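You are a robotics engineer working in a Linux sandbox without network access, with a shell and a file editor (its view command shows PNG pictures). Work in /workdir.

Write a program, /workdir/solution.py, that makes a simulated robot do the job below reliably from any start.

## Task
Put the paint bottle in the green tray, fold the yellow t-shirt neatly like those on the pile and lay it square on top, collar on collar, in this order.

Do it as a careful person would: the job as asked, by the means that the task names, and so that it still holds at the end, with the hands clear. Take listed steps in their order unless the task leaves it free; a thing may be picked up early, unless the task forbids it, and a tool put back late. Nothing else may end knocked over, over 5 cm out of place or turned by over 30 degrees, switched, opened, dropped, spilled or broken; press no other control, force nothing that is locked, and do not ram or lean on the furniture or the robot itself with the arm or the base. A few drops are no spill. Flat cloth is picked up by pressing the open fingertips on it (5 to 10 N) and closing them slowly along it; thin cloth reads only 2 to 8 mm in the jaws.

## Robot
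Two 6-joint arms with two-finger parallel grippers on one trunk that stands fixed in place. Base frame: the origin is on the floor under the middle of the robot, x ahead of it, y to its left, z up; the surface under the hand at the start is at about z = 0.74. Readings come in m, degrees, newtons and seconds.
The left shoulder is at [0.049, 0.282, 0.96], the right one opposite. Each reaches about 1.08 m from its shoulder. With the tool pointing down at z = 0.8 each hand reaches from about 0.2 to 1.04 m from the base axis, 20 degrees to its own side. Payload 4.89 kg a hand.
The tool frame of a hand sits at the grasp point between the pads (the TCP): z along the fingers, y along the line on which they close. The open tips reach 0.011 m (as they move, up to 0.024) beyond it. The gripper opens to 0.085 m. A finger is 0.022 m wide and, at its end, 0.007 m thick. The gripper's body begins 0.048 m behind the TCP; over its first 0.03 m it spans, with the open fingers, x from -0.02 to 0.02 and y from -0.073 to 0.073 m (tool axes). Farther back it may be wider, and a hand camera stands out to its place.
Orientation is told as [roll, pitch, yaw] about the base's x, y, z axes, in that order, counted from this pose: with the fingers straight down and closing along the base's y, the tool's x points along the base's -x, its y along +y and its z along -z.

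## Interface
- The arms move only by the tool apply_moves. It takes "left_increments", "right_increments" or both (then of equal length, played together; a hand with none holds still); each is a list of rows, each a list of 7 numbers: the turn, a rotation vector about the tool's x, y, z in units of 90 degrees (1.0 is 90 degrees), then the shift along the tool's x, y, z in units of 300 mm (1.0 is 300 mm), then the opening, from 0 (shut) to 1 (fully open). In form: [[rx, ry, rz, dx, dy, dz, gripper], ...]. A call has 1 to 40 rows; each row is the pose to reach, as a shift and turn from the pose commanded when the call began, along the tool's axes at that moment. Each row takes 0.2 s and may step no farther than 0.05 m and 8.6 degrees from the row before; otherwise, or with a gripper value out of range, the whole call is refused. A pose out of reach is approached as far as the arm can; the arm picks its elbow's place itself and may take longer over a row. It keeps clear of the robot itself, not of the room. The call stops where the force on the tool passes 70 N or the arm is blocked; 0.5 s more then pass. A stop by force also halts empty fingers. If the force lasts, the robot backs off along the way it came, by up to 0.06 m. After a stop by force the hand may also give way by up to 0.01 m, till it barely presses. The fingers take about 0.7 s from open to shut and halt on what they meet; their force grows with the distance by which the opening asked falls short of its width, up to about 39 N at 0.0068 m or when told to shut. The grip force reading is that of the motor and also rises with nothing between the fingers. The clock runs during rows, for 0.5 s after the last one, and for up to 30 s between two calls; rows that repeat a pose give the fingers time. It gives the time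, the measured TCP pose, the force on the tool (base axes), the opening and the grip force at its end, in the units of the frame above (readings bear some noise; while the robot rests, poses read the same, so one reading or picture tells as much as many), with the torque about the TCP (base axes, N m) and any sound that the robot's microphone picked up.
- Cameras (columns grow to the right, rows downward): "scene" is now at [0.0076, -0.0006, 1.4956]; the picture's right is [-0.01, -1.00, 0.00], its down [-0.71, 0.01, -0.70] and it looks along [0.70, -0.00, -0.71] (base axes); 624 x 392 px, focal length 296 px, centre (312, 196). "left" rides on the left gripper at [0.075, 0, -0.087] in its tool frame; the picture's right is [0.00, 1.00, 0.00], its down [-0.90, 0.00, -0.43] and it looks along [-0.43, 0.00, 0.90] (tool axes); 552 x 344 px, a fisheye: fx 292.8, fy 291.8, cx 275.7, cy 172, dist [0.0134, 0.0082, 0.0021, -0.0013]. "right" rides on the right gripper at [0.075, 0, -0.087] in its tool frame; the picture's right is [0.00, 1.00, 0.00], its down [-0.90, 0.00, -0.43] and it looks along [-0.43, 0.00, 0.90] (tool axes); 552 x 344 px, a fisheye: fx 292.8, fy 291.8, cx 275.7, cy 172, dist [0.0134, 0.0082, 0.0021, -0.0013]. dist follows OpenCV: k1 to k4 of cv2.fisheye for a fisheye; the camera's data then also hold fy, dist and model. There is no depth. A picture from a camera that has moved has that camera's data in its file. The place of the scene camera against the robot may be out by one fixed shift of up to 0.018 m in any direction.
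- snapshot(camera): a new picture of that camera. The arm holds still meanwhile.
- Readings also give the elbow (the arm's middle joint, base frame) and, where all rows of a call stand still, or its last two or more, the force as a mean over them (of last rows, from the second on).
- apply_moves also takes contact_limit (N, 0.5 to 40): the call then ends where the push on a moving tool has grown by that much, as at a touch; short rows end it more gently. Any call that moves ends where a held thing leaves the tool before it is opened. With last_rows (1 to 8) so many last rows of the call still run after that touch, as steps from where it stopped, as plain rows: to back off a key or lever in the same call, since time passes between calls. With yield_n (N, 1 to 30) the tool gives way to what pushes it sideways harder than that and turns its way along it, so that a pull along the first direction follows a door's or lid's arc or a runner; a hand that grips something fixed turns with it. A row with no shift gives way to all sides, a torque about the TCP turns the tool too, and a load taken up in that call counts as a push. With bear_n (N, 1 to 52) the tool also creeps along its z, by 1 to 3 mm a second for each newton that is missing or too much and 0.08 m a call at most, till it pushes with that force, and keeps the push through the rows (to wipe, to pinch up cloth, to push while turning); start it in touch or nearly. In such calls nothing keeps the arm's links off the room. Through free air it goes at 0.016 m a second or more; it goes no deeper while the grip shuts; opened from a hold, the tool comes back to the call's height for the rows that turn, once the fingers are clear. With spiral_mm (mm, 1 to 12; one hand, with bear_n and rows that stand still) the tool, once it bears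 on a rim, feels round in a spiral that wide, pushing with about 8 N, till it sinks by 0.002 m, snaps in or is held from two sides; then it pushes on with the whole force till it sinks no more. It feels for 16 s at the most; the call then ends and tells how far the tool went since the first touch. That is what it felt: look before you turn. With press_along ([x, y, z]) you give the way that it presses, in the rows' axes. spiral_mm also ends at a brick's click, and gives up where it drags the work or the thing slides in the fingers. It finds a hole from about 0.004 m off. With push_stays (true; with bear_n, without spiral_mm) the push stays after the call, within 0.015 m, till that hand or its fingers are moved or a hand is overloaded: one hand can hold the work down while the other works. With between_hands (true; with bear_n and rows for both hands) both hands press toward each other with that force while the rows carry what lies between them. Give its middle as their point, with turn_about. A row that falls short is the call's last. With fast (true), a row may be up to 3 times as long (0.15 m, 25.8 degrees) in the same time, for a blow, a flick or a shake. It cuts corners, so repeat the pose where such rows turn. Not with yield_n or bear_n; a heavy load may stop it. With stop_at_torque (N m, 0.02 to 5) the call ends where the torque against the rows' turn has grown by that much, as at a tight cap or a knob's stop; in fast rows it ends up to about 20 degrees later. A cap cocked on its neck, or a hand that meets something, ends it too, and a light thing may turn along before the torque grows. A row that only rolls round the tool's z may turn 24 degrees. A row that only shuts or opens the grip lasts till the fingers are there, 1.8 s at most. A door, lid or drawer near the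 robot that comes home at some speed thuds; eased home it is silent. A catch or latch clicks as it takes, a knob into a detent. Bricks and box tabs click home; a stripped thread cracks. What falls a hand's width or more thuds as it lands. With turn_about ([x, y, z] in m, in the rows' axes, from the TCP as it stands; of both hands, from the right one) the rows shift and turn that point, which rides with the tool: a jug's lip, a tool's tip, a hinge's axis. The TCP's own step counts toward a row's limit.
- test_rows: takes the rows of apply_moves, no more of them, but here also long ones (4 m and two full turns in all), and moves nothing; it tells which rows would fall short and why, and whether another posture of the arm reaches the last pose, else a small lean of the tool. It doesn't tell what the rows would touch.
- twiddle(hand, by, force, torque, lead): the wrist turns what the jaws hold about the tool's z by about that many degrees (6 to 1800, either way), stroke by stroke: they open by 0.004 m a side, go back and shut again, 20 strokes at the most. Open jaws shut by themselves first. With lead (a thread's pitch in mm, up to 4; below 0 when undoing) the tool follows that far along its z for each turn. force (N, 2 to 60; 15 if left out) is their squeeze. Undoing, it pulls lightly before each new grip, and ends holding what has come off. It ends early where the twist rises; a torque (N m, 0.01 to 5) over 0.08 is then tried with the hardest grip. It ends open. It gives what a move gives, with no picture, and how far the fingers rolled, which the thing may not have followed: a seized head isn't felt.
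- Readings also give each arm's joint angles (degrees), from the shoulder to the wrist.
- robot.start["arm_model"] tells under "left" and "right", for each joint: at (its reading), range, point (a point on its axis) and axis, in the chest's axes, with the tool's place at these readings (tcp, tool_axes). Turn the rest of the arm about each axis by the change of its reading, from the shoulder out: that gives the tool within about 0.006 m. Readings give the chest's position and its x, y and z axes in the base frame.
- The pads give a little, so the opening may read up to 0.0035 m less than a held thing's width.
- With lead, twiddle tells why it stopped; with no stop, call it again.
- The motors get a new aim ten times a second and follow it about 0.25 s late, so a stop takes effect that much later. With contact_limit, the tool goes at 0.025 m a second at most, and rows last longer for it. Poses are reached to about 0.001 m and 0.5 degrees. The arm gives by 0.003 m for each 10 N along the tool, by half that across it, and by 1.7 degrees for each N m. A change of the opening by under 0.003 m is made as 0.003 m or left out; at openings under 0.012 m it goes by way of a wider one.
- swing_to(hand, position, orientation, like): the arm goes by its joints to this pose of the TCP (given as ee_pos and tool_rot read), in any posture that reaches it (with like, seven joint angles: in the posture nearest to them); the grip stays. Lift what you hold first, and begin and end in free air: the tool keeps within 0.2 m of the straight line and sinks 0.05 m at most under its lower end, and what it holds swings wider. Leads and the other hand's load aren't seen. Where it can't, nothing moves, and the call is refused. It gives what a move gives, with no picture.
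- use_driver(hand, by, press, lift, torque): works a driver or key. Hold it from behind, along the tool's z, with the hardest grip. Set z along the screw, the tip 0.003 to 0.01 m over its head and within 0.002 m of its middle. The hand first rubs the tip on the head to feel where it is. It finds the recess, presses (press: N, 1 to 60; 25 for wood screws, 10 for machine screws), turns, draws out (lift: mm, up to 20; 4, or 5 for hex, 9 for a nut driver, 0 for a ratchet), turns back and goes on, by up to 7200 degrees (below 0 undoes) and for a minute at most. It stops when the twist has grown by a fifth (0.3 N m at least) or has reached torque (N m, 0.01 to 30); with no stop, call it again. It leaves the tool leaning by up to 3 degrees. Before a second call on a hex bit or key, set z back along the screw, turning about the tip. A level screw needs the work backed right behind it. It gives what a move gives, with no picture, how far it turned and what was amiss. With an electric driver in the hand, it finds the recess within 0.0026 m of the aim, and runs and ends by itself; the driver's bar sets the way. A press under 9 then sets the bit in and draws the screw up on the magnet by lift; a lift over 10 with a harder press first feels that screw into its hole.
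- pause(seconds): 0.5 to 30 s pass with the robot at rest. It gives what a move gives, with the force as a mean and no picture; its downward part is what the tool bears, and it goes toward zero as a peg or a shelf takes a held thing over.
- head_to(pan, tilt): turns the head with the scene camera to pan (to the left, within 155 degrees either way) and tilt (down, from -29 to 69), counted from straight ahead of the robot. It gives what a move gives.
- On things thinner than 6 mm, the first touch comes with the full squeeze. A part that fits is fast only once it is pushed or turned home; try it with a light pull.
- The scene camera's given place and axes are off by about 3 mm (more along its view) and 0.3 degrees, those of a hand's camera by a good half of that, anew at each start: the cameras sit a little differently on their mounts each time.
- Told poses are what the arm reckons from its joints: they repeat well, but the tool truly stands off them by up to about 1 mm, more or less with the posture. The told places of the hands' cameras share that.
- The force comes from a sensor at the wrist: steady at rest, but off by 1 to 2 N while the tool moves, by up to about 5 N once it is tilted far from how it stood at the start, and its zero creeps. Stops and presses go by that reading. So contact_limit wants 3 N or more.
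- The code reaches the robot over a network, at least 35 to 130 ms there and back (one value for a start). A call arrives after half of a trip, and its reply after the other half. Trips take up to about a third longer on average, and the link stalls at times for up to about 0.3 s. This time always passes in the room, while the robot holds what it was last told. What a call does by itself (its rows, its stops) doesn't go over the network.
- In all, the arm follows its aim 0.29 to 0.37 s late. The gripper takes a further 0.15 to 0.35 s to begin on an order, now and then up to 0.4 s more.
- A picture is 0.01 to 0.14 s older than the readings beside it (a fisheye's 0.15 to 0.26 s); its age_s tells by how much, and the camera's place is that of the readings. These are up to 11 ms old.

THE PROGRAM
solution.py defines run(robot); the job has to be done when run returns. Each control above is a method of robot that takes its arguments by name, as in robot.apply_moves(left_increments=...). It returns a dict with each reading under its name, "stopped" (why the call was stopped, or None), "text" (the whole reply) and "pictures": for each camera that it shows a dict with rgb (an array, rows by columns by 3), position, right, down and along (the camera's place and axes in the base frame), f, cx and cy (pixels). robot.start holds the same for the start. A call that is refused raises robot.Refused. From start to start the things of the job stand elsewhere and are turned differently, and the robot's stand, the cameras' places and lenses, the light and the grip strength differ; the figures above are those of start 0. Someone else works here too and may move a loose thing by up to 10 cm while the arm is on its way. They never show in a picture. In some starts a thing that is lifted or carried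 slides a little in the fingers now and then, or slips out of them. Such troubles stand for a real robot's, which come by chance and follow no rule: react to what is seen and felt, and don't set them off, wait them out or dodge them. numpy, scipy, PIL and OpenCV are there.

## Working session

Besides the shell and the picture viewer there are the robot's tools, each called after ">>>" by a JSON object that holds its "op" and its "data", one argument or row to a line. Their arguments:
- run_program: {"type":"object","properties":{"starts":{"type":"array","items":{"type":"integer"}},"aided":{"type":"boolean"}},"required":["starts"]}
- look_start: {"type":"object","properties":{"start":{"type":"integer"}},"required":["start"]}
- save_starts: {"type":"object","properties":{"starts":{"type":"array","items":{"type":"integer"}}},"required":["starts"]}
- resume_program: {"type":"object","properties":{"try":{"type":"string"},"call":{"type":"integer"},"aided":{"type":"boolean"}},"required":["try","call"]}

Start 0 reads:
t: 0.0
left_ee_pos: [0.5853, 0.2434, 1.0759]
left_tool_rot: [0.0, 0.0, 0.0]
left_force: [0.0, 0.0, 0.0]
left_ft_torque: [0.0, 0.0, 0.0]
left_finger_gap: 0.0851
left_finger_force: 0.1
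left_joint angles: [4.6, 6.8, 0.0, 92.6, 99.4, 90.0, 4.6]
left_elbow: [0.1101, 0.4089, 1.382]
right_ee_pos: [0.666, -0.2937, 1.0803]
right_tool_rot: [0.0, 0.0, -0.1]
right_force: [0.0, 0.0, 0.0]
right_ft_torque: [0.0, 0.0, 0.0]
right_finger_gap: 0.0851
right_finger_force: 0.1
right_joint angles: [-0.7, 15.7, 0.0, 81.1, 96.9, 90.0, -0.7]
right_elbow: [0.1749, -0.415, 1.369]
chest position: [0.0001, -0.0001, 0.9602]
chest axes: [[1.0, -0.0004, 0.0], [0.0004, 1.0, 0.0], [0.0, 0.0, 1.0]]
head pan, tilt: [-0.4, 45.4]
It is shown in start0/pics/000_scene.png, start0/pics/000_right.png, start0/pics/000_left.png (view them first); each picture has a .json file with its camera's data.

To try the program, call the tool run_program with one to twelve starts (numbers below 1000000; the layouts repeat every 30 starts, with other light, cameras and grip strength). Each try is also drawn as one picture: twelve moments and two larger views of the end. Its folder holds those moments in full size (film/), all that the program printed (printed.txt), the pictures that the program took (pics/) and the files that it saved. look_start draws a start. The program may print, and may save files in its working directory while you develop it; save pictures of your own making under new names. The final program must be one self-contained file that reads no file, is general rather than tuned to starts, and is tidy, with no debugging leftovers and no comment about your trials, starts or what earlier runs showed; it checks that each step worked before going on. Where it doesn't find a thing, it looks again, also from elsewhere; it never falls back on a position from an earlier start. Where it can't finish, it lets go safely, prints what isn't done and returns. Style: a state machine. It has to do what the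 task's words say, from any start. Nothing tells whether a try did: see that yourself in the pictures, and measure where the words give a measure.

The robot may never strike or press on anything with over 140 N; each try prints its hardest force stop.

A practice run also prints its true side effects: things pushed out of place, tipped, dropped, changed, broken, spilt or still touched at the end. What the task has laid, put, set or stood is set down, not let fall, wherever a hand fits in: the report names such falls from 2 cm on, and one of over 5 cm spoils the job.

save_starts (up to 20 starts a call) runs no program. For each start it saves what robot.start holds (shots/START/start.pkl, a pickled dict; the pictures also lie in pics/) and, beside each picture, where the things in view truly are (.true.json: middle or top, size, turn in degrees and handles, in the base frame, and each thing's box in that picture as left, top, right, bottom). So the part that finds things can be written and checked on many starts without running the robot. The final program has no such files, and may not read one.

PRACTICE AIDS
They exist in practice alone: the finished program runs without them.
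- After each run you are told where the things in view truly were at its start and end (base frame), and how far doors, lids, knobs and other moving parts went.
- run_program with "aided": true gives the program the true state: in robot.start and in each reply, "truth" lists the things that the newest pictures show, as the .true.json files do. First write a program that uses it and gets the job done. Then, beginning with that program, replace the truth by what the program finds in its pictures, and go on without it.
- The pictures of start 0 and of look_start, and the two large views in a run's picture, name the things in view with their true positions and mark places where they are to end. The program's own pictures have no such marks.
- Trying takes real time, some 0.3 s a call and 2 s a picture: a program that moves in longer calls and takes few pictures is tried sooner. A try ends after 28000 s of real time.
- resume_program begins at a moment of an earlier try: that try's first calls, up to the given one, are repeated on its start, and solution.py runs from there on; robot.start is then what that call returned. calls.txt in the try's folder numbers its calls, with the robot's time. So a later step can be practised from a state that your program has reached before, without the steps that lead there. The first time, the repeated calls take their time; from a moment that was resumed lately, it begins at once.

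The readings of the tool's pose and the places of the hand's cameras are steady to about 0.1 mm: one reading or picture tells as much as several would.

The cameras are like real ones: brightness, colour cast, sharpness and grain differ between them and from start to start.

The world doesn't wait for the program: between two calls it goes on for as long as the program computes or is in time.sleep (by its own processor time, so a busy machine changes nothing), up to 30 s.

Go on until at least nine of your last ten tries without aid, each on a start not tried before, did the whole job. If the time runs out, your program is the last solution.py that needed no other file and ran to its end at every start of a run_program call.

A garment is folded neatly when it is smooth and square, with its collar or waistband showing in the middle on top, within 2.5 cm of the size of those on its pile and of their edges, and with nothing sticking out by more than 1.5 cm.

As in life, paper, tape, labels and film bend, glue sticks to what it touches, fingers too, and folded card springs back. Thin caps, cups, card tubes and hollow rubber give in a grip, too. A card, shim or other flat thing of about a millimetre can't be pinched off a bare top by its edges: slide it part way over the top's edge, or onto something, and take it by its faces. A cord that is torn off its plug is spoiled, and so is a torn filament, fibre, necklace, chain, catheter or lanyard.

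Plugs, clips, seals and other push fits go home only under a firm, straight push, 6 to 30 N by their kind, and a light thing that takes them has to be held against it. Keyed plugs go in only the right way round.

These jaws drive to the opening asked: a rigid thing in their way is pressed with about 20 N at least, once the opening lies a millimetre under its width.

```bash
cd /workdir; ls -laR . | head -50; cat start0/pics/*.json; nproc; free -g; python3 -c "import cv2, scipy, numpy; print(cv2.__version__, scipy.__version__, numpy.__version__)"
```

```text
.:
total 16
drwxr-xr-x  4 agent agent 4096 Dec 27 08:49 .
drwxr-xr-x 22 root  root  4096 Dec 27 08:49 ..
drwxr-xr-x  2 agent agent 4096 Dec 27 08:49 pics
drwxr-xr-x  3 agent agent 4096 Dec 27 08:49 start0

./pics:
total 8
drwxr-xr-x 2 agent agent 4096 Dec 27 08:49 .
drwxr-xr-x 4 agent agent 4096 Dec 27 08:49 ..

./start0:
total 12
drwxr-xr-x 3 agent agent 4096 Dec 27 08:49 .
drwxr-xr-x 4 agent agent 4096 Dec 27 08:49 ..
drwxr-xr-x 2 agent agent 4096 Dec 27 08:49 pics

./start0/pics:
total 856
drwxr-xr-x 2 agent agent   4096 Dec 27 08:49 .
drwxr-xr-x 3 agent agent   4096 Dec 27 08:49 ..
-rw-r--r-- 1 agent agent    272 Jan  1  1970 000_left.json
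-rw-r--r-- 1 agent agent 269592 Jan  1  1970 000_left.png
-rw-r--r-- 1 agent agent    267 Jan  1  1970 000_right.json
-rw-r--r-- 1 agent agent 283291 Jan  1  1970 000_right.png
-rw-r--r-- 1 agent agent    195 Jan  1  1970 000_scene.json
-rw-r--r-- 1 agent agent 296979 Jan  1  1970 000_scene.png
{"position": [0.5105, 0.2434, 1.1633], "right": [0.0004, 1.0, 0.0002], "down": [0.9031, -0.0004, 0.4294], "along": [0.4294, -0.0001, -0.9031], "f": 292.8, "cx": 275.7, "cy": 172.0, "fy": 291.8, "dist": [0.0134, 0.0082, 0.0021, -0.0013], "model": "fisheye", "age_s": 0.252}{"position": [0.591, -0.2937, 1.1671], "right": [0.001, 1.0, 0.0001], "down": [0.9033, -0.001, 0.429], "along": [0.429, -0.0004, -0.9033], "f": 292.8, "cx": 275.7, "cy": 172.0, "fy": 291.8, "dist": [0.0134, 0.0082, 0.0021, -0.0013], "model": "fisheye", "age_s": 0.19}{"position": [0.0076, -0.0006, 1.4956], "right": [-0.007, -1.0, 0.0], "down": [-0.7124, 0.005, -0.7017], "along": [0.7017, -0.0049, -0.7125], "f": 295.9, "cx": 312.0, "cy": 196.0, "age_s": 0.023}2
               total        used        free      shared  buff/cache   available
Mem:               3           0           3           0           0           3
Swap:              0           0           0
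4.12.0 1.16.1 2.3.5
```

View /workdir/start0/pics/000_scene.png

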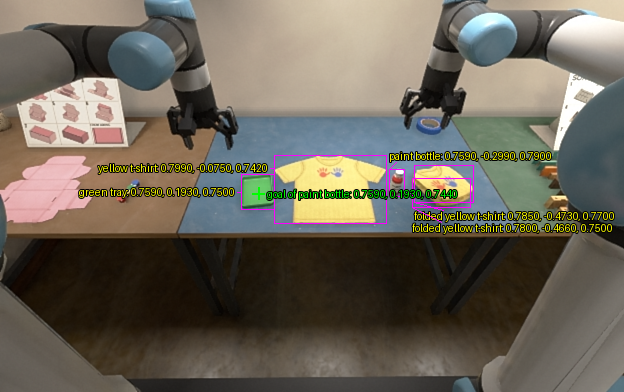

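View /workdir/start0/pics/000_right.png

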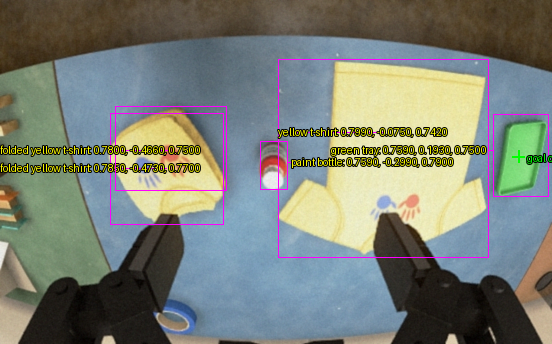

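View /workdir/start0/pics/000_left.png

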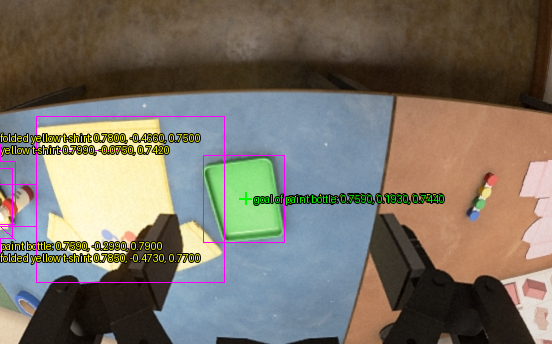

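>>> {"op": "save_starts", "data": {
  "starts": [0,1,2,3,4,5,6,7,8,9,10,11,12,13,14,15,16,17,18,19]
}}

```text
shots/0: start.pkl, pics/000_scene.true.json, pics/000_right.true.json, pics/000_left.true.json
shots/1: start.pkl, pics/000_scene.true.json, pics/000_right.true.json, pics/000_left.true.json
shots/2: start.pkl, pics/000_scene.true.json, pics/000_right.true.json, pics/000_left.true.json
shots/3: start.pkl, pics/000_scene.true.json, pics/000_right.true.json, pics/000_left.true.json
shots/4: start.pkl, pics/000_scene.true.json, pics/000_right.true.json, pics/000_left.true.json
shots/5: start.pkl, pics/000_scene.true.json, pics/000_right.true.json, pics/000_left.true.json
shots/6: start.pkl, pics/000_scene.true.json, pics/000_right.true.json, pics/000_left.true.json
shots/7: start.pkl, pics/000_scene.true.json, pics/000_right.true.json, pics/000_left.true.json
shots/8: start.pkl, pics/000_scene.true.json, pics/000_right.true.json, pics/000_left.true.json
shots/9: start.pkl, pics/000_scene.true.json, pics/000_right.true.json, pics/000_left.true.json
shots/10: start.pkl, pics/000_scene.true.json, pics/000_right.true.json, pics/000_left.true.json
shots/11: start.pkl, pics/000_scene.true.json, pics/000_right.true.json, pics/000_left.true.json
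shots/12: start.pkl, pics/000_scene.true.json, pics/000_right.true.json, pics/000_left.true.json
shots/13: start.pkl, pics/000_scene.true.json, pics/000_right.true.json, pics/000_left.true.json
shots/14: start.pkl, pics/000_scene.true.json, pics/000_right.true.json, pics/000_left.true.json
shots/15: start.pkl, pics/000_scene.true.json, pics/000_right.true.json, pics/000_left.true.json
shots/16: start.pkl, pics/000_scene.true.json, pics/000_right.true.json, pics/000_left.true.json
shots/17: start.pkl, pics/000_scene.true.json, pics/000_right.true.json, pics/000_left.true.json
shots/18: start.pkl, pics/000_scene.true.json, pics/000_right.true.json, pics/000_left.true.json
shots/19: start.pkl, pics/000_scene.true.json, pics/000_right.true.json, pics/000_left.true.json
```

```bash
cd /workdir; ls shots shots/0 shots/0/pics; cat shots/0/pics/*scene*.true.json; python3 -c "
import pickle
d=pickle.load(open('shots/0/start.pkl','rb'))
for k,v in d.items():
    if k!='pictures': print(k, v)
print({k:list(v.keys()) for k,v in d['pictures'].items()})
"
```

```text
shots:
0
1
10
11
12
13
14
15
16
17
18
19
2
3
4
5
6
7
8
9

shots/0:
pics
start.pkl

shots/0/pics:
000_left.json
000_left.png
000_left.true.json
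000_right.json
000_right.png
000_right.true.json
000_scene.json
000_scene.png
000_scene.true.json
{"time_s": 0.0, "things": [{"name": "paint bottle", "centre": [0.759, -0.299, 0.79], "size": [0.038, 0.038, 0.1], "yaw": -88.0, "tilt": 0, "foot_top_z": [0.74, 0.84], "box": [389, 169, 404, 196]}, {"name": "green tray inside", "top": [0.759, 0.193, 0.744], "size": [0.1, 0.14], "yaw": -81.0}, {"name": "yellow t-shirt", "centre": [0.799, -0.075, 0.742], "corners": [[0.616, -0.21, 0.745], [0.886, -0.285, 0.743], [0.887, 0.134, 0.743], [0.616, 0.06, 0.742]], "top_z": 0.748, "own_corners": [[0.616, 0.06, 0.742], [0.616, -0.21, 0.745], [0.886, -0.285, 0.743], [0.887, 0.134, 0.743]], "lies_open": 1.0, "neck": [0.96, -0.075, 0.742], "box": [274, 155, 386, 223]}, {"name": "green tray", "centre": [0.759, 0.193, 0.75], "size": [0.11, 0.15, 0.02], "yaw": -81.0, "tilt": 0, "foot_top_z": [0.74, 0.76], "box": [241, 174, 274, 209]}, {"name": "folded yellow t-shirt", "centre": [0.785, -0.473, 0.77], "size": [0.163, 0.178, 0.02], "yaw": -68.0, "tilt": 0, "foot_top_z": [0.76, 0.78], "box": [414, 165, 473, 202]}, {"name": "folded yellow t-shirt", "centre": [0.78, -0.466, 0.75], "size": [0.163, 0.178, 0.02], "yaw": -71.0, "tilt": 0, "foot_top_z": [0.738, 0.762], "box": [412, 178, 470, 207]}]}stopped None
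text t: 0.0
left_ee_pos: [0.5853, 0.2434, 1.0759]
left_tool_rot: [0.0, 0.0, 0.0]
left_force: [0.0, 0.0, 0.0]
left_ft_torque: [0.0, 0.0, 0.0]
left_finger_gap: 0.0851
left_finger_force: 0.1
left_joint angles: [4.6, 6.8, 0.0, 92.6, 99.4, 90.0, 4.6]
left_elbow: [0.1101, 0.4089, 1.382]
right_ee_pos: [0.666, -0.2937, 1.0803]
right_tool_rot: [0.0, 0.0, -0.1]
right_force: [0.0, 0.0, 0.0]
right_ft_torque: [0.0, 0.0, 0.0]
right_finger_gap: 0.0851
right_finger_force: 0.1
right_joint angles: [-0.7, 15.7, 0.0, 81.1, 96.9, 90.0, -0.7]
right_elbow: [0.1749, -0.415, 1.369]
chest position: [0.0001, -0.0001, 0.9602]
chest axes: [[1.0, -0.0004, 0.0], [0.0004, 1.0, 0.0], [0.0, 0.0, 1.0]]
head pan, tilt: [-0.4, 45.4]
t 0.0
left_ee_pos [0.5853, 0.2434, 1.0759]
left_tool_rot [0.0, 0.0, 0.0]
left_force [0.0, 0.0, 0.0]
left_ft_torque [0.0, 0.0, 0.0]
left_finger_gap 0.0851
left_finger_force 0.1
left_joint angles [4.6, 6.8, 0.0, 92.6, 99.4, 90.0, 4.6]
left_elbow [0.1101, 0.4089, 1.382]
right_ee_pos [0.666, -0.2937, 1.0803]
right_tool_rot [0.0, 0.0, -0.1]
right_force [0.0, 0.0, 0.0]
right_ft_torque [0.0, 0.0, 0.0]
right_finger_gap 0.0851
right_finger_force 0.1
right_joint angles [-0.7, 15.7, 0.0, 81.1, 96.9, 90.0, -0.7]
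right_elbow [0.1749, -0.415, 1.369]
chest position [0.0001, -0.0001, 0.9602]
chest axes [[1.0, -0.0004, 0.0], [0.0004, 1.0, 0.0], [0.0, 0.0, 1.0]]
head pan, tilt [-0.4, 45.4]
arm_model {'left': {'at': [4.56, 6.84, 0.0, 92.55, 99.43, 89.99, 4.55], 'range': [[-170.0, 170.0], [-95.0, 112.0], [0.0, 0.0], [2.0, 164.0], [-66.0, 273.0], [-170.0, 170.0], [-175.0, 175.0]], 'point': [[0.06, 0.42, 0.0], [0.049, 0.2824, 0.0], [0.049, 0.2824, 0.0], [0.1099, 0.409, 0.422], [0.4954, 0.3782, 0.358], [0.4853, 0.2516, 0.358], [0.5851, 0.2436, 0.2581]], 'axis': [[0.0, 0.0, -1.0], [0.0796, 0.9968, 0.0], [0.0, 0.0, 0.0], [0.0796, 0.9968, 0.0], [-0.0796, -0.9968, 0.0], [0.9968, -0.0796, 0.0006], [-0.0006, 0.0002, 1.0]], 'slides': [False, False, False, False, False, False, False], 'tcp': [0.5851, 0.2436, 0.116], 'tool_axes': [[-1.0, 0.0002, -0.0006], [0.0002, 1.0, -0.0002], [0.0006, -0.0002, -1.0]]}, 'right': {'at': [-0.71, 15.75, 0.0, 81.11, 96.86, 90.0, -0.68], 'range': [[-170.0, 170.0], [-95.0, 112.0], [0.0, 0.0], [2.0, 164.0], [-66.0, 273.0], [-170.0, 170.0], [-175.0, 175.0]], 'point': [[0.06, -0.42, 0.0], [0.0617, -0.282, 0.0], [0.0617, -0.282, 0.0], [0.1754, -0.4144, 0.4091], [0.5646, -0.4193, 0.3622], [0.5662, -0.2923, 0.3622], [0.6662, -0.2935, 0.2623]], 'axis': [[0.0, 0.0, 1.0], [0.0124, 0.9999, 0.0], [0.0, 0.0, 0.0], [0.0124, 0.9999, 0.0], [-0.0124, -0.9999, 0.0], [-0.9999, 0.0124, -0.0001], [0.0001, 0.0001, -1.0]], 'slides': [False, False, False, False, False, False, False], 'tcp': [0.6662, -0.2935, 0.1202], 'tool_axes': [[-1.0, 0.0006, -0.0001], [0.0006, 1.0, 0.0001], [0.0001, 0.0001, -1.0]]}}
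{'scene': ['position', 'right', 'down', 'along', 'f', 'cx', 'cy', 'age_s', 'rgb'], 'right': ['position', 'right', 'down', 'along', 'f', 'cx', 'cy', 'fy', 'dist', 'model', 'age_s', 'rgb'], 'left': ['position', 'right', 'down', 'along', 'f', 'cx', 'cy', 'fy', 'dist', 'model', 'age_s', 'rgb']}
```

>>> {"op": "save_starts", "data": {
  "starts": [20,21,22,23,24,25,26,27,28,29]
}}

```text
shots/20: start.pkl, pics/000_scene.true.json, pics/000_right.true.json, pics/000_left.true.json
shots/21: start.pkl, pics/000_scene.true.json, pics/000_right.true.json, pics/000_left.true.json
shots/22: start.pkl, pics/000_scene.true.json, pics/000_right.true.json, pics/000_left.true.json
shots/23: start.pkl, pics/000_scene.true.json, pics/000_right.true.json, pics/000_left.true.json
shots/24: start.pkl, pics/000_scene.true.json, pics/000_right.true.json, pics/000_left.true.json
shots/25: start.pkl, pics/000_scene.true.json, pics/000_right.true.json, pics/000_left.true.json
shots/26: start.pkl, pics/000_scene.true.json, pics/000_right.true.json, pics/000_left.true.json
shots/27: start.pkl, pics/000_scene.true.json, pics/000_right.true.json, pics/000_left.true.json
shots/28: start.pkl, pics/000_scene.true.json, pics/000_right.true.json, pics/000_left.true.json
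shots/29: start.pkl, pics/000_scene.true.json, pics/000_right.true.json, pics/000_left.true.json
```

```bash
cd /workdir; cat > summ.py <<'E'
import json,pickle,glob
for s in range(30):
    d=pickle.load(open(f'shots/{s}/start.pkl','rb'))
    print('==',s,d['left_ee_pos'],d['right_ee_pos'],d['chest position'],d['head pan, tilt'],d['pictures']['scene']['position'],d['pictures']['scene']['f'],d['pictures']['scene']['rgb'].shape,d['pictures']['left']['rgb'].shape,d['pictures']['left']['f'])
    t=json.load(open(f'shots/{s}/pics/000_scene.true.json'))
    for th in t['things']:
        if th['name']=='green tray inside': continue
        if 'corners' in th: print('  ',th['name'],th['centre'],[c[:2] for c in th['own_corners']],th['neck'])
        else: print('  ',th['name'],th.get('centre'),th['size'],th['yaw'])
E
python3 summ.py
python3 -c "
from PIL import Image
for k in range(2):
    im=Image.new('RGB',(624*3,260*5))
    for i in range(15):
        s=k*15+i
        im.paste(Image.open(f'shots/{s}/pics/000_scene.png').crop((0,40,624,300)),((i%3)*624,(i//3)*260))
    im.save(f'pics/all{k}.png')
"
```

```text
== 0 [0.5853, 0.2434, 1.0759] [0.666, -0.2937, 1.0803] [0.0001, -0.0001, 0.9602] [-0.4, 45.4] [ 7.6000e-03 -6.0000e-04  1.4956e+00] 295.9 (392, 624, 3) (344, 552, 3) 292.8
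   paint bottle [0.759, -0.299, 0.79] [0.038, 0.038, 0.1] -88.0
   yellow t-shirt [0.799, -0.075, 0.742] [[0.616, 0.06], [0.616, -0.21], [0.886, -0.285], [0.887, 0.134]] [0.96, -0.075, 0.742]
   green tray [0.759, 0.193, 0.75] [0.11, 0.15, 0.02] -81.0
   folded yellow t-shirt [0.785, -0.473, 0.77] [0.163, 0.178, 0.02] -68.0
   folded yellow t-shirt [0.78, -0.466, 0.75] [0.163, 0.178, 0.02] -71.0
== 1 [0.6983, 0.2384, 0.9886] [0.6031, -0.2967, 1.0464] [0.0001, -0.0, 0.96] [-6.5, 45.9] [ 0.0066 -0.0106  1.4949] 270.5 (392, 624, 3) (344, 552, 3) 292.8
   paint bottle [0.717, -0.269, 0.79] [0.038, 0.038, 0.1] -60.0
   yellow t-shirt [0.799, -0.075, 0.742] [[0.616, 0.06], [0.616, -0.21], [0.886, -0.285], [0.887, 0.134]] [0.96, -0.075, 0.742]
   green tray [0.71, 0.182, 0.75] [0.11, 0.15, 0.02] -100.0
   folded yellow t-shirt [0.722, -0.497, 0.77] [0.163, 0.178, 0.02] -94.0
   folded yellow t-shirt [0.719, -0.498, 0.75] [0.163, 0.178, 0.02] -97.0
== 2 [0.5344, 0.1693, 1.0757] [0.6741, -0.3964, 1.0553] [0.0001, -0.0002, 0.96] [2.4, 46.8] [0.006  0.0039 1.4933] 255.5 (392, 624, 3) (344, 552, 3) 292.8
   paint bottle [0.867, -0.293, 0.79] [0.038, 0.038, 0.1] -91.0
   yellow t-shirt [0.849, -0.075, 0.742] [[0.666, 0.059], [0.666, -0.21], [0.936, -0.285], [0.937, 0.134]] [1.01, -0.075, 0.742]
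   folded yellow t-shirt [0.779, -0.481, 0.77] [0.163, 0.178, 0.02] -88.0
   folded yellow t-shirt [0.776, -0.478, 0.75] [0.163, 0.178, 0.02] -90.0
   green tray [0.799, 0.205, 0.75] [0.11, 0.15, 0.02] -95.0
== 3 [0.6558, 0.2772, 1.0211] [0.6035, -0.2805, 1.0547] [0.0001, -0.0001, 0.96] [-1.8, 43.6] [ 0.0094 -0.0031  1.4985] 311.1 (392, 624, 3) (344, 552, 3) 292.8
   paint bottle [0.737, -0.242, 0.79] [0.038, 0.038, 0.1] -66.0
   yellow t-shirt [0.849, -0.025, 0.742] [[0.667, 0.109], [0.666, -0.16], [0.936, -0.235], [0.937, 0.184]] [1.01, -0.025, 0.742]
   green tray [0.759, 0.196, 0.75] [0.11, 0.15, 0.02] -87.0
   folded yellow t-shirt [0.824, -0.451, 0.77] [0.163, 0.178, 0.02] -93.0
   folded yellow t-shirt [0.82, -0.451, 0.75] [0.163, 0.178, 0.02] -96.0
== 4 [0.5343, 0.1698, 1.0797] [0.5106, -0.3224, 1.0547] [0.0003, 0.0001, 0.96] [-7.2, 35.4] [ 0.0157 -0.0129  1.5128] 277.5 (392, 624, 3) (344, 552, 3) 292.8
   paint bottle [0.827, -0.309, 0.79] [0.038, 0.038, 0.1] -105.0
   yellow t-shirt [0.849, -0.075, 0.742] [[0.666, 0.06], [0.667, -0.209], [0.936, -0.284], [0.936, 0.134]] [1.01, -0.075, 0.742]
   green tray [0.765, 0.2, 0.75] [0.11, 0.15, 0.02] -84.0
   folded yellow t-shirt [0.808, -0.48, 0.77] [0.163, 0.178, 0.02] -92.0
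   folded yellow t-shirt [0.804, -0.479, 0.75] [0.163, 0.178, 0.02] -95.0
== 5 [0.5421, 0.142, 1.0343] [0.3795, -0.6348, 1.0318] [-0.0002, 0.0001, 0.96] [-0.8, 41.5] [ 1.1500e-02 -1.3000e-03  1.5021e+00] 283.7 (392, 624, 3) (344, 552, 3) 292.8
   paint bottle [0.809, -0.27, 0.79] [0.038, 0.038, 0.1] -75.0
   yellow t-shirt [0.899, -0.075, 0.742] [[0.716, 0.059], [0.716, -0.21], [0.986, -0.285], [0.987, 0.134]] [1.06, -0.075, 0.742]
   green tray [0.81, 0.201, 0.75] [0.11, 0.15, 0.02] -117.0
== 6 [0.6192, 0.2299, 1.0357] [0.652, -0.2602, 0.9989] [-0.0, 0.0, 0.9601] [0.7, 38.6] [1.4100e-02 1.3000e-03 1.5072e+00] 307.1 (392, 624, 3) (344, 552, 3) 292.8
   paint bottle [0.686, -0.191, 0.79] [0.038, 0.038, 0.1] -74.0
   yellow t-shirt [0.849, -0.025, 0.742] [[0.667, 0.109], [0.666, -0.16], [0.936, -0.235], [0.937, 0.184]] [1.01, -0.025, 0.742]
   folded yellow t-shirt [0.815, -0.416, 0.77] [0.163, 0.178, 0.02] -100.0
   green tray [0.751, 0.177, 0.75] [0.11, 0.15, 0.02] -91.0
   folded yellow t-shirt [0.812, -0.42, 0.75] [0.163, 0.178, 0.02] -102.0
== 7 [0.6146, 0.3715, 1.0214] [0.6623, -0.2439, 1.0708] [0.0002, -0.0, 0.9601] [7.2, 46.6] [0.0056 0.0116 1.4936] 279.2 (392, 624, 3) (344, 552, 3) 292.8
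   paint bottle [0.629, -0.188, 0.79] [0.038, 0.038, 0.1] -81.0
   yellow t-shirt [0.799, 0.025, 0.742] [[0.617, 0.16], [0.616, -0.11], [0.886, -0.185], [0.887, 0.234]] [0.96, 0.025, 0.742]
   green tray [0.684, 0.273, 0.75] [0.11, 0.15, 0.02] -89.0
   folded yellow t-shirt [0.725, -0.348, 0.77] [0.163, 0.178, 0.02] -84.0
   folded yellow t-shirt [0.723, -0.343, 0.75] [0.163, 0.178, 0.02] -87.0
== 8 [0.5687, 0.2974, 0.9757] [0.5628, -0.1956, 1.0165] [-0.0, -0.0001, 0.96] [-13.4, 38.4] [ 0.0114 -0.0232  1.5075] 270.0 (392, 624, 3) (344, 552, 3) 292.8
   paint bottle [0.714, -0.198, 0.79] [0.038, 0.038, 0.1] -109.0
   yellow t-shirt [0.849, 0.025, 0.742] [[0.667, 0.159], [0.666, -0.11], [0.936, -0.185], [0.937, 0.234]] [1.01, 0.025, 0.742]
   green tray [0.753, 0.281, 0.75] [0.11, 0.15, 0.02] -95.0
   folded yellow t-shirt [0.833, -0.37, 0.77] [0.163, 0.178, 0.02] -70.0
   folded yellow t-shirt [0.829, -0.362, 0.75] [0.163, 0.178, 0.02] -73.0
== 9 [0.4982, 0.2569, 1.046] [0.6126, -0.2152, 1.0206] [-0.0001, -0.0001, 0.9602] [0.8, 44.1] [8.9000e-03 1.2000e-03 1.4977e+00] 286.0 (392, 624, 3) (344, 552, 3) 292.8
   paint bottle [0.742, -0.162, 0.79] [0.038, 0.038, 0.1] -79.0
   yellow t-shirt [0.849, 0.025, 0.742] [[0.667, 0.159], [0.666, -0.11], [0.936, -0.185], [0.937, 0.234]] [1.01, 0.025, 0.742]
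   folded yellow t-shirt [0.814, -0.375, 0.77] [0.163, 0.178, 0.02] -100.0
   folded yellow t-shirt [0.811, -0.379, 0.75] [0.163, 0.178, 0.02] -103.0
   green tray [0.726, 0.25, 0.75] [0.11, 0.15, 0.02] -88.0
== 10 [0.542, 0.1432, 1.0727] [0.6612, -0.4096, 0.9916] [-0.0, 0.0001, 0.96] [-12.8, 42.4] [ 0.0082 -0.0214  1.5007] 252.3 (392, 624, 3) (344, 552, 3) 292.8
   paint bottle [0.688, -0.32, 0.79] [0.038, 0.038, 0.1] -109.0
   yellow t-shirt [0.849, -0.125, 0.742] [[0.666, 0.01], [0.667, -0.259], [0.936, -0.334], [0.936, 0.084]] [1.01, -0.125, 0.742]
   folded yellow t-shirt [0.857, -0.515, 0.77] [0.163, 0.178, 0.02] -113.0
   folded yellow t-shirt [0.854, -0.515, 0.75] [0.163, 0.178, 0.02] -115.0
   green tray [0.739, 0.147, 0.75] [0.11, 0.15, 0.02] -95.0
== 11 [0.696, 0.2589, 1.0132] [0.6793, -0.2177, 1.0113] [-0.0001, 0.0001, 0.9599] [2.8, 45.0] [0.008  0.0046 1.4964] 280.7 (392, 624, 3) (344, 552, 3) 292.8
   paint bottle [0.7, -0.205, 0.79] [0.038, 0.038, 0.1] -59.0
   yellow t-shirt [0.799, 0.025, 0.742] [[0.617, 0.16], [0.616, -0.11], [0.886, -0.185], [0.887, 0.234]] [0.96, 0.025, 0.742]
   green tray [0.706, 0.276, 0.75] [0.11, 0.15, 0.02] -70.0
   folded yellow t-shirt [0.737, -0.387, 0.77] [0.163, 0.178, 0.02] -92.0
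   folded yellow t-shirt [0.733, -0.387, 0.75] [0.163, 0.178, 0.02] -94.0
== 12 [0.5251, 0.1972, 0.9911] [0.5716, -0.3652, 1.0605] [0.0, 0.0, 0.9599] [3.4, 49.0] [0.0035 0.0053 1.4898] 251.9 (392, 624, 3) (344, 552, 3) 292.8
   paint bottle [0.766, -0.253, 0.79] [0.038, 0.038, 0.1] -69.0
   yellow t-shirt [0.799, -0.075, 0.742] [[0.616, 0.06], [0.616, -0.21], [0.886, -0.285], [0.887, 0.134]] [0.96, -0.075, 0.742]
   green tray [0.707, 0.142, 0.75] [0.11, 0.15, 0.02] -82.0
   folded yellow t-shirt [0.767, -0.446, 0.77] [0.163, 0.178, 0.02] -122.0
   folded yellow t-shirt [0.765, -0.44, 0.75] [0.163, 0.178, 0.02] -125.0
== 13 [0.6517, 0.223, 1.0085] [0.5739, -0.2624, 1.0446] [0.0, 0.0001, 0.96] [2.8, 45.0] [0.008  0.0045 1.4964] 245.9 (392, 624, 3) (344, 552, 3) 292.8
   paint bottle [0.74, -0.209, 0.79] [0.038, 0.038, 0.1] -101.0
   yellow t-shirt [0.849, -0.025, 0.742] [[0.667, 0.109], [0.666, -0.16], [0.936, -0.235], [0.937, 0.184]] [1.01, -0.025, 0.742]
   green tray [0.746, 0.192, 0.75] [0.11, 0.15, 0.02] -105.0
   folded yellow t-shirt [0.89, -0.357, 0.77] [0.163, 0.178, 0.02] -71.0
   folded yellow t-shirt [0.886, -0.35, 0.75] [0.163, 0.178, 0.02] -74.0
== 14 [0.6305, 0.2723, 0.9873] [0.5539, -0.3273, 1.0689] [0.0002, 0.0001, 0.96] [8.9, 36.2] [0.0147 0.0158 1.5115] 291.9 (392, 624, 3) (344, 552, 3) 292.8
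   paint bottle [0.738, -0.298, 0.79] [0.038, 0.038, 0.1] -83.0
   yellow t-shirt [0.849, -0.075, 0.742] [[0.666, 0.06], [0.667, -0.209], [0.936, -0.284], [0.936, 0.134]] [1.01, -0.075, 0.742]
   green tray [0.737, 0.165, 0.75] [0.11, 0.15, 0.02] -87.0
   folded yellow t-shirt [0.851, -0.471, 0.77] [0.163, 0.178, 0.02] -68.0
== 15 [0.6572, 0.197, 0.976] [0.61, -0.3344, 1.0096] [0.0001, 0.0, 0.9602] [-5.3, 45.6] [ 0.007  -0.0086  1.4954] 311.8 (392, 624, 3) (344, 552, 3) 292.8
   paint bottle [0.689, -0.305, 0.79] [0.038, 0.038, 0.1] -73.0
   yellow t-shirt [0.798, -0.125, 0.742] [[0.616, 0.01], [0.616, -0.26], [0.886, -0.335], [0.886, 0.084]] [0.959, -0.125, 0.742]
   green tray [0.672, 0.115, 0.75] [0.11, 0.15, 0.02] -91.0
   folded yellow t-shirt [0.75, -0.482, 0.77] [0.163, 0.178, 0.02] -120.0
   folded yellow t-shirt [0.747, -0.478, 0.75] [0.163, 0.178, 0.02] -123.0
== 16 [0.7003, 0.3942, 1.0207] [0.5741, -0.2568, 1.0478] [-0.0, -0.0001, 0.9601] [10.6, 36.0] [0.0144 0.0188 1.5117] 291.7 (392, 624, 3) (344, 552, 3) 292.8
   paint bottle [0.693, -0.184, 0.79] [0.038, 0.038, 0.1] -54.0
   yellow t-shirt [0.849, 0.025, 0.742] [[0.667, 0.159], [0.666, -0.11], [0.936, -0.185], [0.937, 0.234]] [1.01, 0.025, 0.742]
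   green tray [0.878, 0.316, 0.75] [0.11, 0.15, 0.02] -89.0
   folded yellow t-shirt [0.865, -0.351, 0.77] [0.163, 0.178, 0.02] -82.0
   folded yellow t-shirt [0.863, -0.344, 0.75] [0.163, 0.178, 0.02] -85.0
== 17 [0.5292, 0.1855, 0.9777] [0.5612, -0.266, 1.0598] [-0.0, -0.0001, 0.9603] [1.4, 44.3] [0.0087 0.0022 1.4974] 255.9 (392, 624, 3) (344, 552, 3) 292.8
   paint bottle [0.807, -0.247, 0.79] [0.038, 0.038, 0.1] -58.0
   yellow t-shirt [0.799, -0.025, 0.742] [[0.617, 0.11], [0.616, -0.16], [0.886, -0.235], [0.887, 0.184]] [0.96, -0.025, 0.742]
   green tray [0.744, 0.256, 0.75] [0.11, 0.15, 0.02] -94.0
   folded yellow t-shirt [0.736, -0.447, 0.77] [0.163, 0.178, 0.02] -101.0
   folded yellow t-shirt [0.733, -0.451, 0.75] [0.163, 0.178, 0.02] -103.0
== 18 [0.6095, 0.1942, 1.0252] [0.6491, -0.3143, 0.9788] [0.0002, -0.0, 0.96] [0.5, 43.1] [9.9000e-03 8.0000e-04 1.4995e+00] 265.3 (392, 624, 3) (344, 552, 3) 292.8
   paint bottle [0.862, -0.237, 0.79] [0.038, 0.038, 0.1] -92.0
   yellow t-shirt [0.899, -0.075, 0.742] [[0.716, 0.059], [0.716, -0.21], [0.986, -0.285], [0.987, 0.134]] [1.06, -0.075, 0.742]
   folded yellow t-shirt [0.844, -0.45, 0.77] [0.163, 0.178, 0.02] -109.0
   folded yellow t-shirt [0.841, -0.452, 0.75] [0.163, 0.178, 0.02] -111.0
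   green tray [0.861, 0.215, 0.75] [0.11, 0.15, 0.02] -109.0
== 19 [0.5733, 0.2801, 0.9887] [0.5206, -0.2078, 1.0783] [-0.0001, 0.0001, 0.9601] [12.0, 48.7] [0.0021 0.0187 1.4903] 248.1 (392, 624, 3) (344, 552, 3) 292.8
   paint bottle [0.752, -0.14, 0.79] [0.038, 0.038, 0.1] -110.0
   yellow t-shirt [0.799, 0.075, 0.742] [[0.617, 0.21], [0.616, -0.06], [0.886, -0.135], [0.887, 0.284]] [0.96, 0.075, 0.742]
   green tray [0.688, 0.299, 0.75] [0.11, 0.15, 0.02] -108.0
   folded yellow t-shirt [0.758, -0.31, 0.77] [0.163, 0.178, 0.02] -96.0
   folded yellow t-shirt [0.755, -0.312, 0.75] [0.163, 0.178, 0.02] -98.0
== 20 [0.6779, 0.2884, 1.0185] [0.6968, -0.3715, 1.0093] [-0.0001, 0.0002, 0.9602] [-4.3, 43.4] [ 0.0093 -0.0073  1.4988] 281.1 (392, 624, 3) (344, 552, 3) 292.8
   paint bottle [0.845, -0.292, 0.79] [0.038, 0.038, 0.1] -99.0
   yellow t-shirt [0.849, -0.075, 0.742] [[0.666, 0.059], [0.666, -0.21], [0.936, -0.285], [0.937, 0.134]] [1.01, -0.075, 0.742]
   folded yellow t-shirt [0.824, -0.49, 0.77] [0.163, 0.178, 0.02] -112.0
   folded yellow t-shirt [0.822, -0.49, 0.75] [0.163, 0.178, 0.02] -115.0
   green tray [0.798, 0.201, 0.75] [0.11, 0.15, 0.02] -66.0
== 21 [0.5486, 0.1139, 0.9969] [0.5794, -0.3822, 1.0743] [-0.0002, 0.0001, 0.9601] [-8.5, 43.9] [ 0.0082 -0.0141  1.4982] 233.1 (392, 624, 3) (344, 552, 3) 292.8
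   paint bottle [0.713, -0.317, 0.79] [0.038, 0.038, 0.1] -129.0
   yellow t-shirt [0.848, -0.125, 0.742] [[0.666, 0.009], [0.666, -0.26], [0.936, -0.335], [0.936, 0.084]] [1.009, -0.125, 0.742]
   green tray [0.779, 0.145, 0.75] [0.11, 0.15, 0.02] -103.0
   folded yellow t-shirt [0.824, -0.549, 0.77] [0.163, 0.178, 0.02] -63.0
   folded yellow t-shirt [0.819, -0.544, 0.75] [0.163, 0.178, 0.02] -65.0
== 22 [0.5302, 0.1812, 1.0472] [0.5225, -0.2857, 1.0417] [-0.0001, -0.0004, 0.9598] [-2.5, 46.5] [ 0.0064 -0.0039  1.4938] 274.1 (392, 624, 3) (344, 552, 3) 292.8
   paint bottle [0.701, -0.248, 0.79] [0.038, 0.038, 0.1] -67.0
   yellow t-shirt [0.799, -0.025, 0.742] [[0.616, 0.11], [0.617, -0.159], [0.886, -0.234], [0.886, 0.184]] [0.96, -0.025, 0.742]
   green tray [0.718, 0.262, 0.75] [0.11, 0.15, 0.02] -68.0
   folded yellow t-shirt [0.767, -0.438, 0.77] [0.163, 0.178, 0.02] -73.0
   folded yellow t-shirt [0.763, -0.431, 0.75] [0.163, 0.178, 0.02] -76.0
== 23 [0.6294, 0.2704, 1.0254] [0.5609, -0.2749, 1.0514] [0.0, -0.0, 0.9601] [0.6, 44.9] [8.2000e-03 9.0000e-04 1.4965e+00] 235.6 (392, 624, 3) (344, 552, 3) 292.8
   paint bottle [0.678, -0.244, 0.79] [0.038, 0.038, 0.1] -80.0
   yellow t-shirt [0.849, -0.075, 0.742] [[0.666, 0.059], [0.666, -0.21], [0.936, -0.285], [0.937, 0.134]] [1.01, -0.075, 0.742]
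   green tray [0.749, 0.186, 0.75] [0.11, 0.15, 0.02] -59.0
   folded yellow t-shirt [0.862, -0.437, 0.77] [0.163, 0.178, 0.02] -105.0
== 24 [0.5841, 0.1663, 1.0613] [0.5088, -0.3436, 1.0665] [0.0001, 0.0001, 0.96] [-10.1, 47.1] [ 0.0045 -0.0161  1.4929] 266.6 (392, 624, 3) (344, 552, 3) 292.8
   paint bottle [0.673, -0.325, 0.79] [0.038, 0.038, 0.1] -59.0
   yellow t-shirt [0.799, -0.125, 0.742] [[0.616, 0.01], [0.617, -0.259], [0.886, -0.334], [0.886, 0.084]] [0.96, -0.125, 0.742]
   green tray [0.766, 0.169, 0.75] [0.11, 0.15, 0.02] -64.0
== 25 [0.7138, 0.3234, 1.0151] [0.5323, -0.1751, 1.0805] [-0.0001, 0.0, 0.96] [9.7, 47.1] [0.0045 0.0155 1.493 ] 311.7 (392, 624, 3) (344, 552, 3) 292.8
   paint bottle [0.647, -0.166, 0.79] [0.038, 0.038, 0.1] -68.0
   yellow t-shirt [0.799, 0.025, 0.742] [[0.616, 0.16], [0.617, -0.109], [0.886, -0.184], [0.886, 0.234]] [0.96, 0.025, 0.742]
   green tray [0.705, 0.28, 0.75] [0.11, 0.15, 0.02] -77.0
   folded yellow t-shirt [0.788, -0.341, 0.77] [0.163, 0.178, 0.02] -94.0
   folded yellow t-shirt [0.785, -0.341, 0.75] [0.163, 0.178, 0.02] -97.0
== 26 [0.5279, 0.1876, 1.0722] [0.6588, -0.3658, 1.0439] [-0.0002, 0.0001, 0.9599] [1.8, 46.5] [0.0064 0.0028 1.4939] 268.4 (392, 624, 3) (344, 552, 3) 292.8
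   paint bottle [0.755, -0.222, 0.79] [0.038, 0.038, 0.1] -65.0
   yellow t-shirt [0.799, -0.025, 0.742] [[0.617, 0.11], [0.616, -0.16], [0.886, -0.235], [0.887, 0.184]] [0.96, -0.025, 0.742]
   folded yellow t-shirt [0.761, -0.448, 0.77] [0.163, 0.178, 0.02] -96.0
   folded yellow t-shirt [0.757, -0.45, 0.75] [0.163, 0.178, 0.02] -98.0
   green tray [0.683, 0.19, 0.75] [0.11, 0.15, 0.02] -84.0
== 27 [0.6017, 0.1956, 1.032] [0.6001, -0.338, 1.04] [0.0001, 0.0001, 0.9601] [-4.9, 44.1] [ 0.0085 -0.008   1.4977] 319.9 (392, 624, 3) (344, 552, 3) 292.8
   paint bottle [0.784, -0.308, 0.79] [0.038, 0.038, 0.1] -72.0
   yellow t-shirt [0.848, -0.125, 0.742] [[0.666, 0.009], [0.666, -0.26], [0.936, -0.335], [0.936, 0.084]] [1.009, -0.125, 0.742]
   green tray [0.744, 0.088, 0.75] [0.11, 0.15, 0.02] -75.0
   folded yellow t-shirt [0.894, -0.488, 0.77] [0.163, 0.178, 0.02] -94.0
   folded yellow t-shirt [0.891, -0.489, 0.75] [0.163, 0.178, 0.02] -97.0
== 28 [0.6791, 0.2055, 1.031] [0.6148, -0.3307, 1.0107] [-0.0, -0.0, 0.96] [-5.1, 46.5] [ 0.006  -0.0083  1.4938] 307.2 (392, 624, 3) (344, 552, 3) 292.8
   paint bottle [0.641, -0.298, 0.79] [0.038, 0.038, 0.1] -82.0
   yellow t-shirt [0.799, -0.075, 0.742] [[0.616, 0.06], [0.616, -0.21], [0.886, -0.285], [0.887, 0.134]] [0.96, -0.075, 0.742]
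   green tray [0.734, 0.217, 0.75] [0.11, 0.15, 0.02] -92.0
   folded yellow t-shirt [0.819, -0.44, 0.77] [0.163, 0.178, 0.02] -66.0
   folded yellow t-shirt [0.814, -0.433, 0.75] [0.163, 0.178, 0.02] -68.0
== 29 [0.552, 0.0995, 0.9752] [0.571, -0.3986, 1.0322] [-0.0, -0.0001, 0.9599] [-9.9, 44.8] [ 0.0069 -0.0162  1.4967] 303.7 (392, 624, 3) (344, 552, 3) 292.8
   paint bottle [0.76, -0.303, 0.79] [0.038, 0.038, 0.1] -108.0
   yellow t-shirt [0.849, -0.125, 0.742] [[0.666, 0.01], [0.667, -0.259], [0.936, -0.334], [0.936, 0.084]] [1.01, -0.125, 0.742]
   green tray [0.76, 0.129, 0.75] [0.11, 0.15, 0.02] -87.0
   folded yellow t-shirt [0.803, -0.526, 0.77] [0.163, 0.178, 0.02] -126.0
   folded yellow t-shirt [0.801, -0.518, 0.75] [0.163, 0.178, 0.02] -128.0
```

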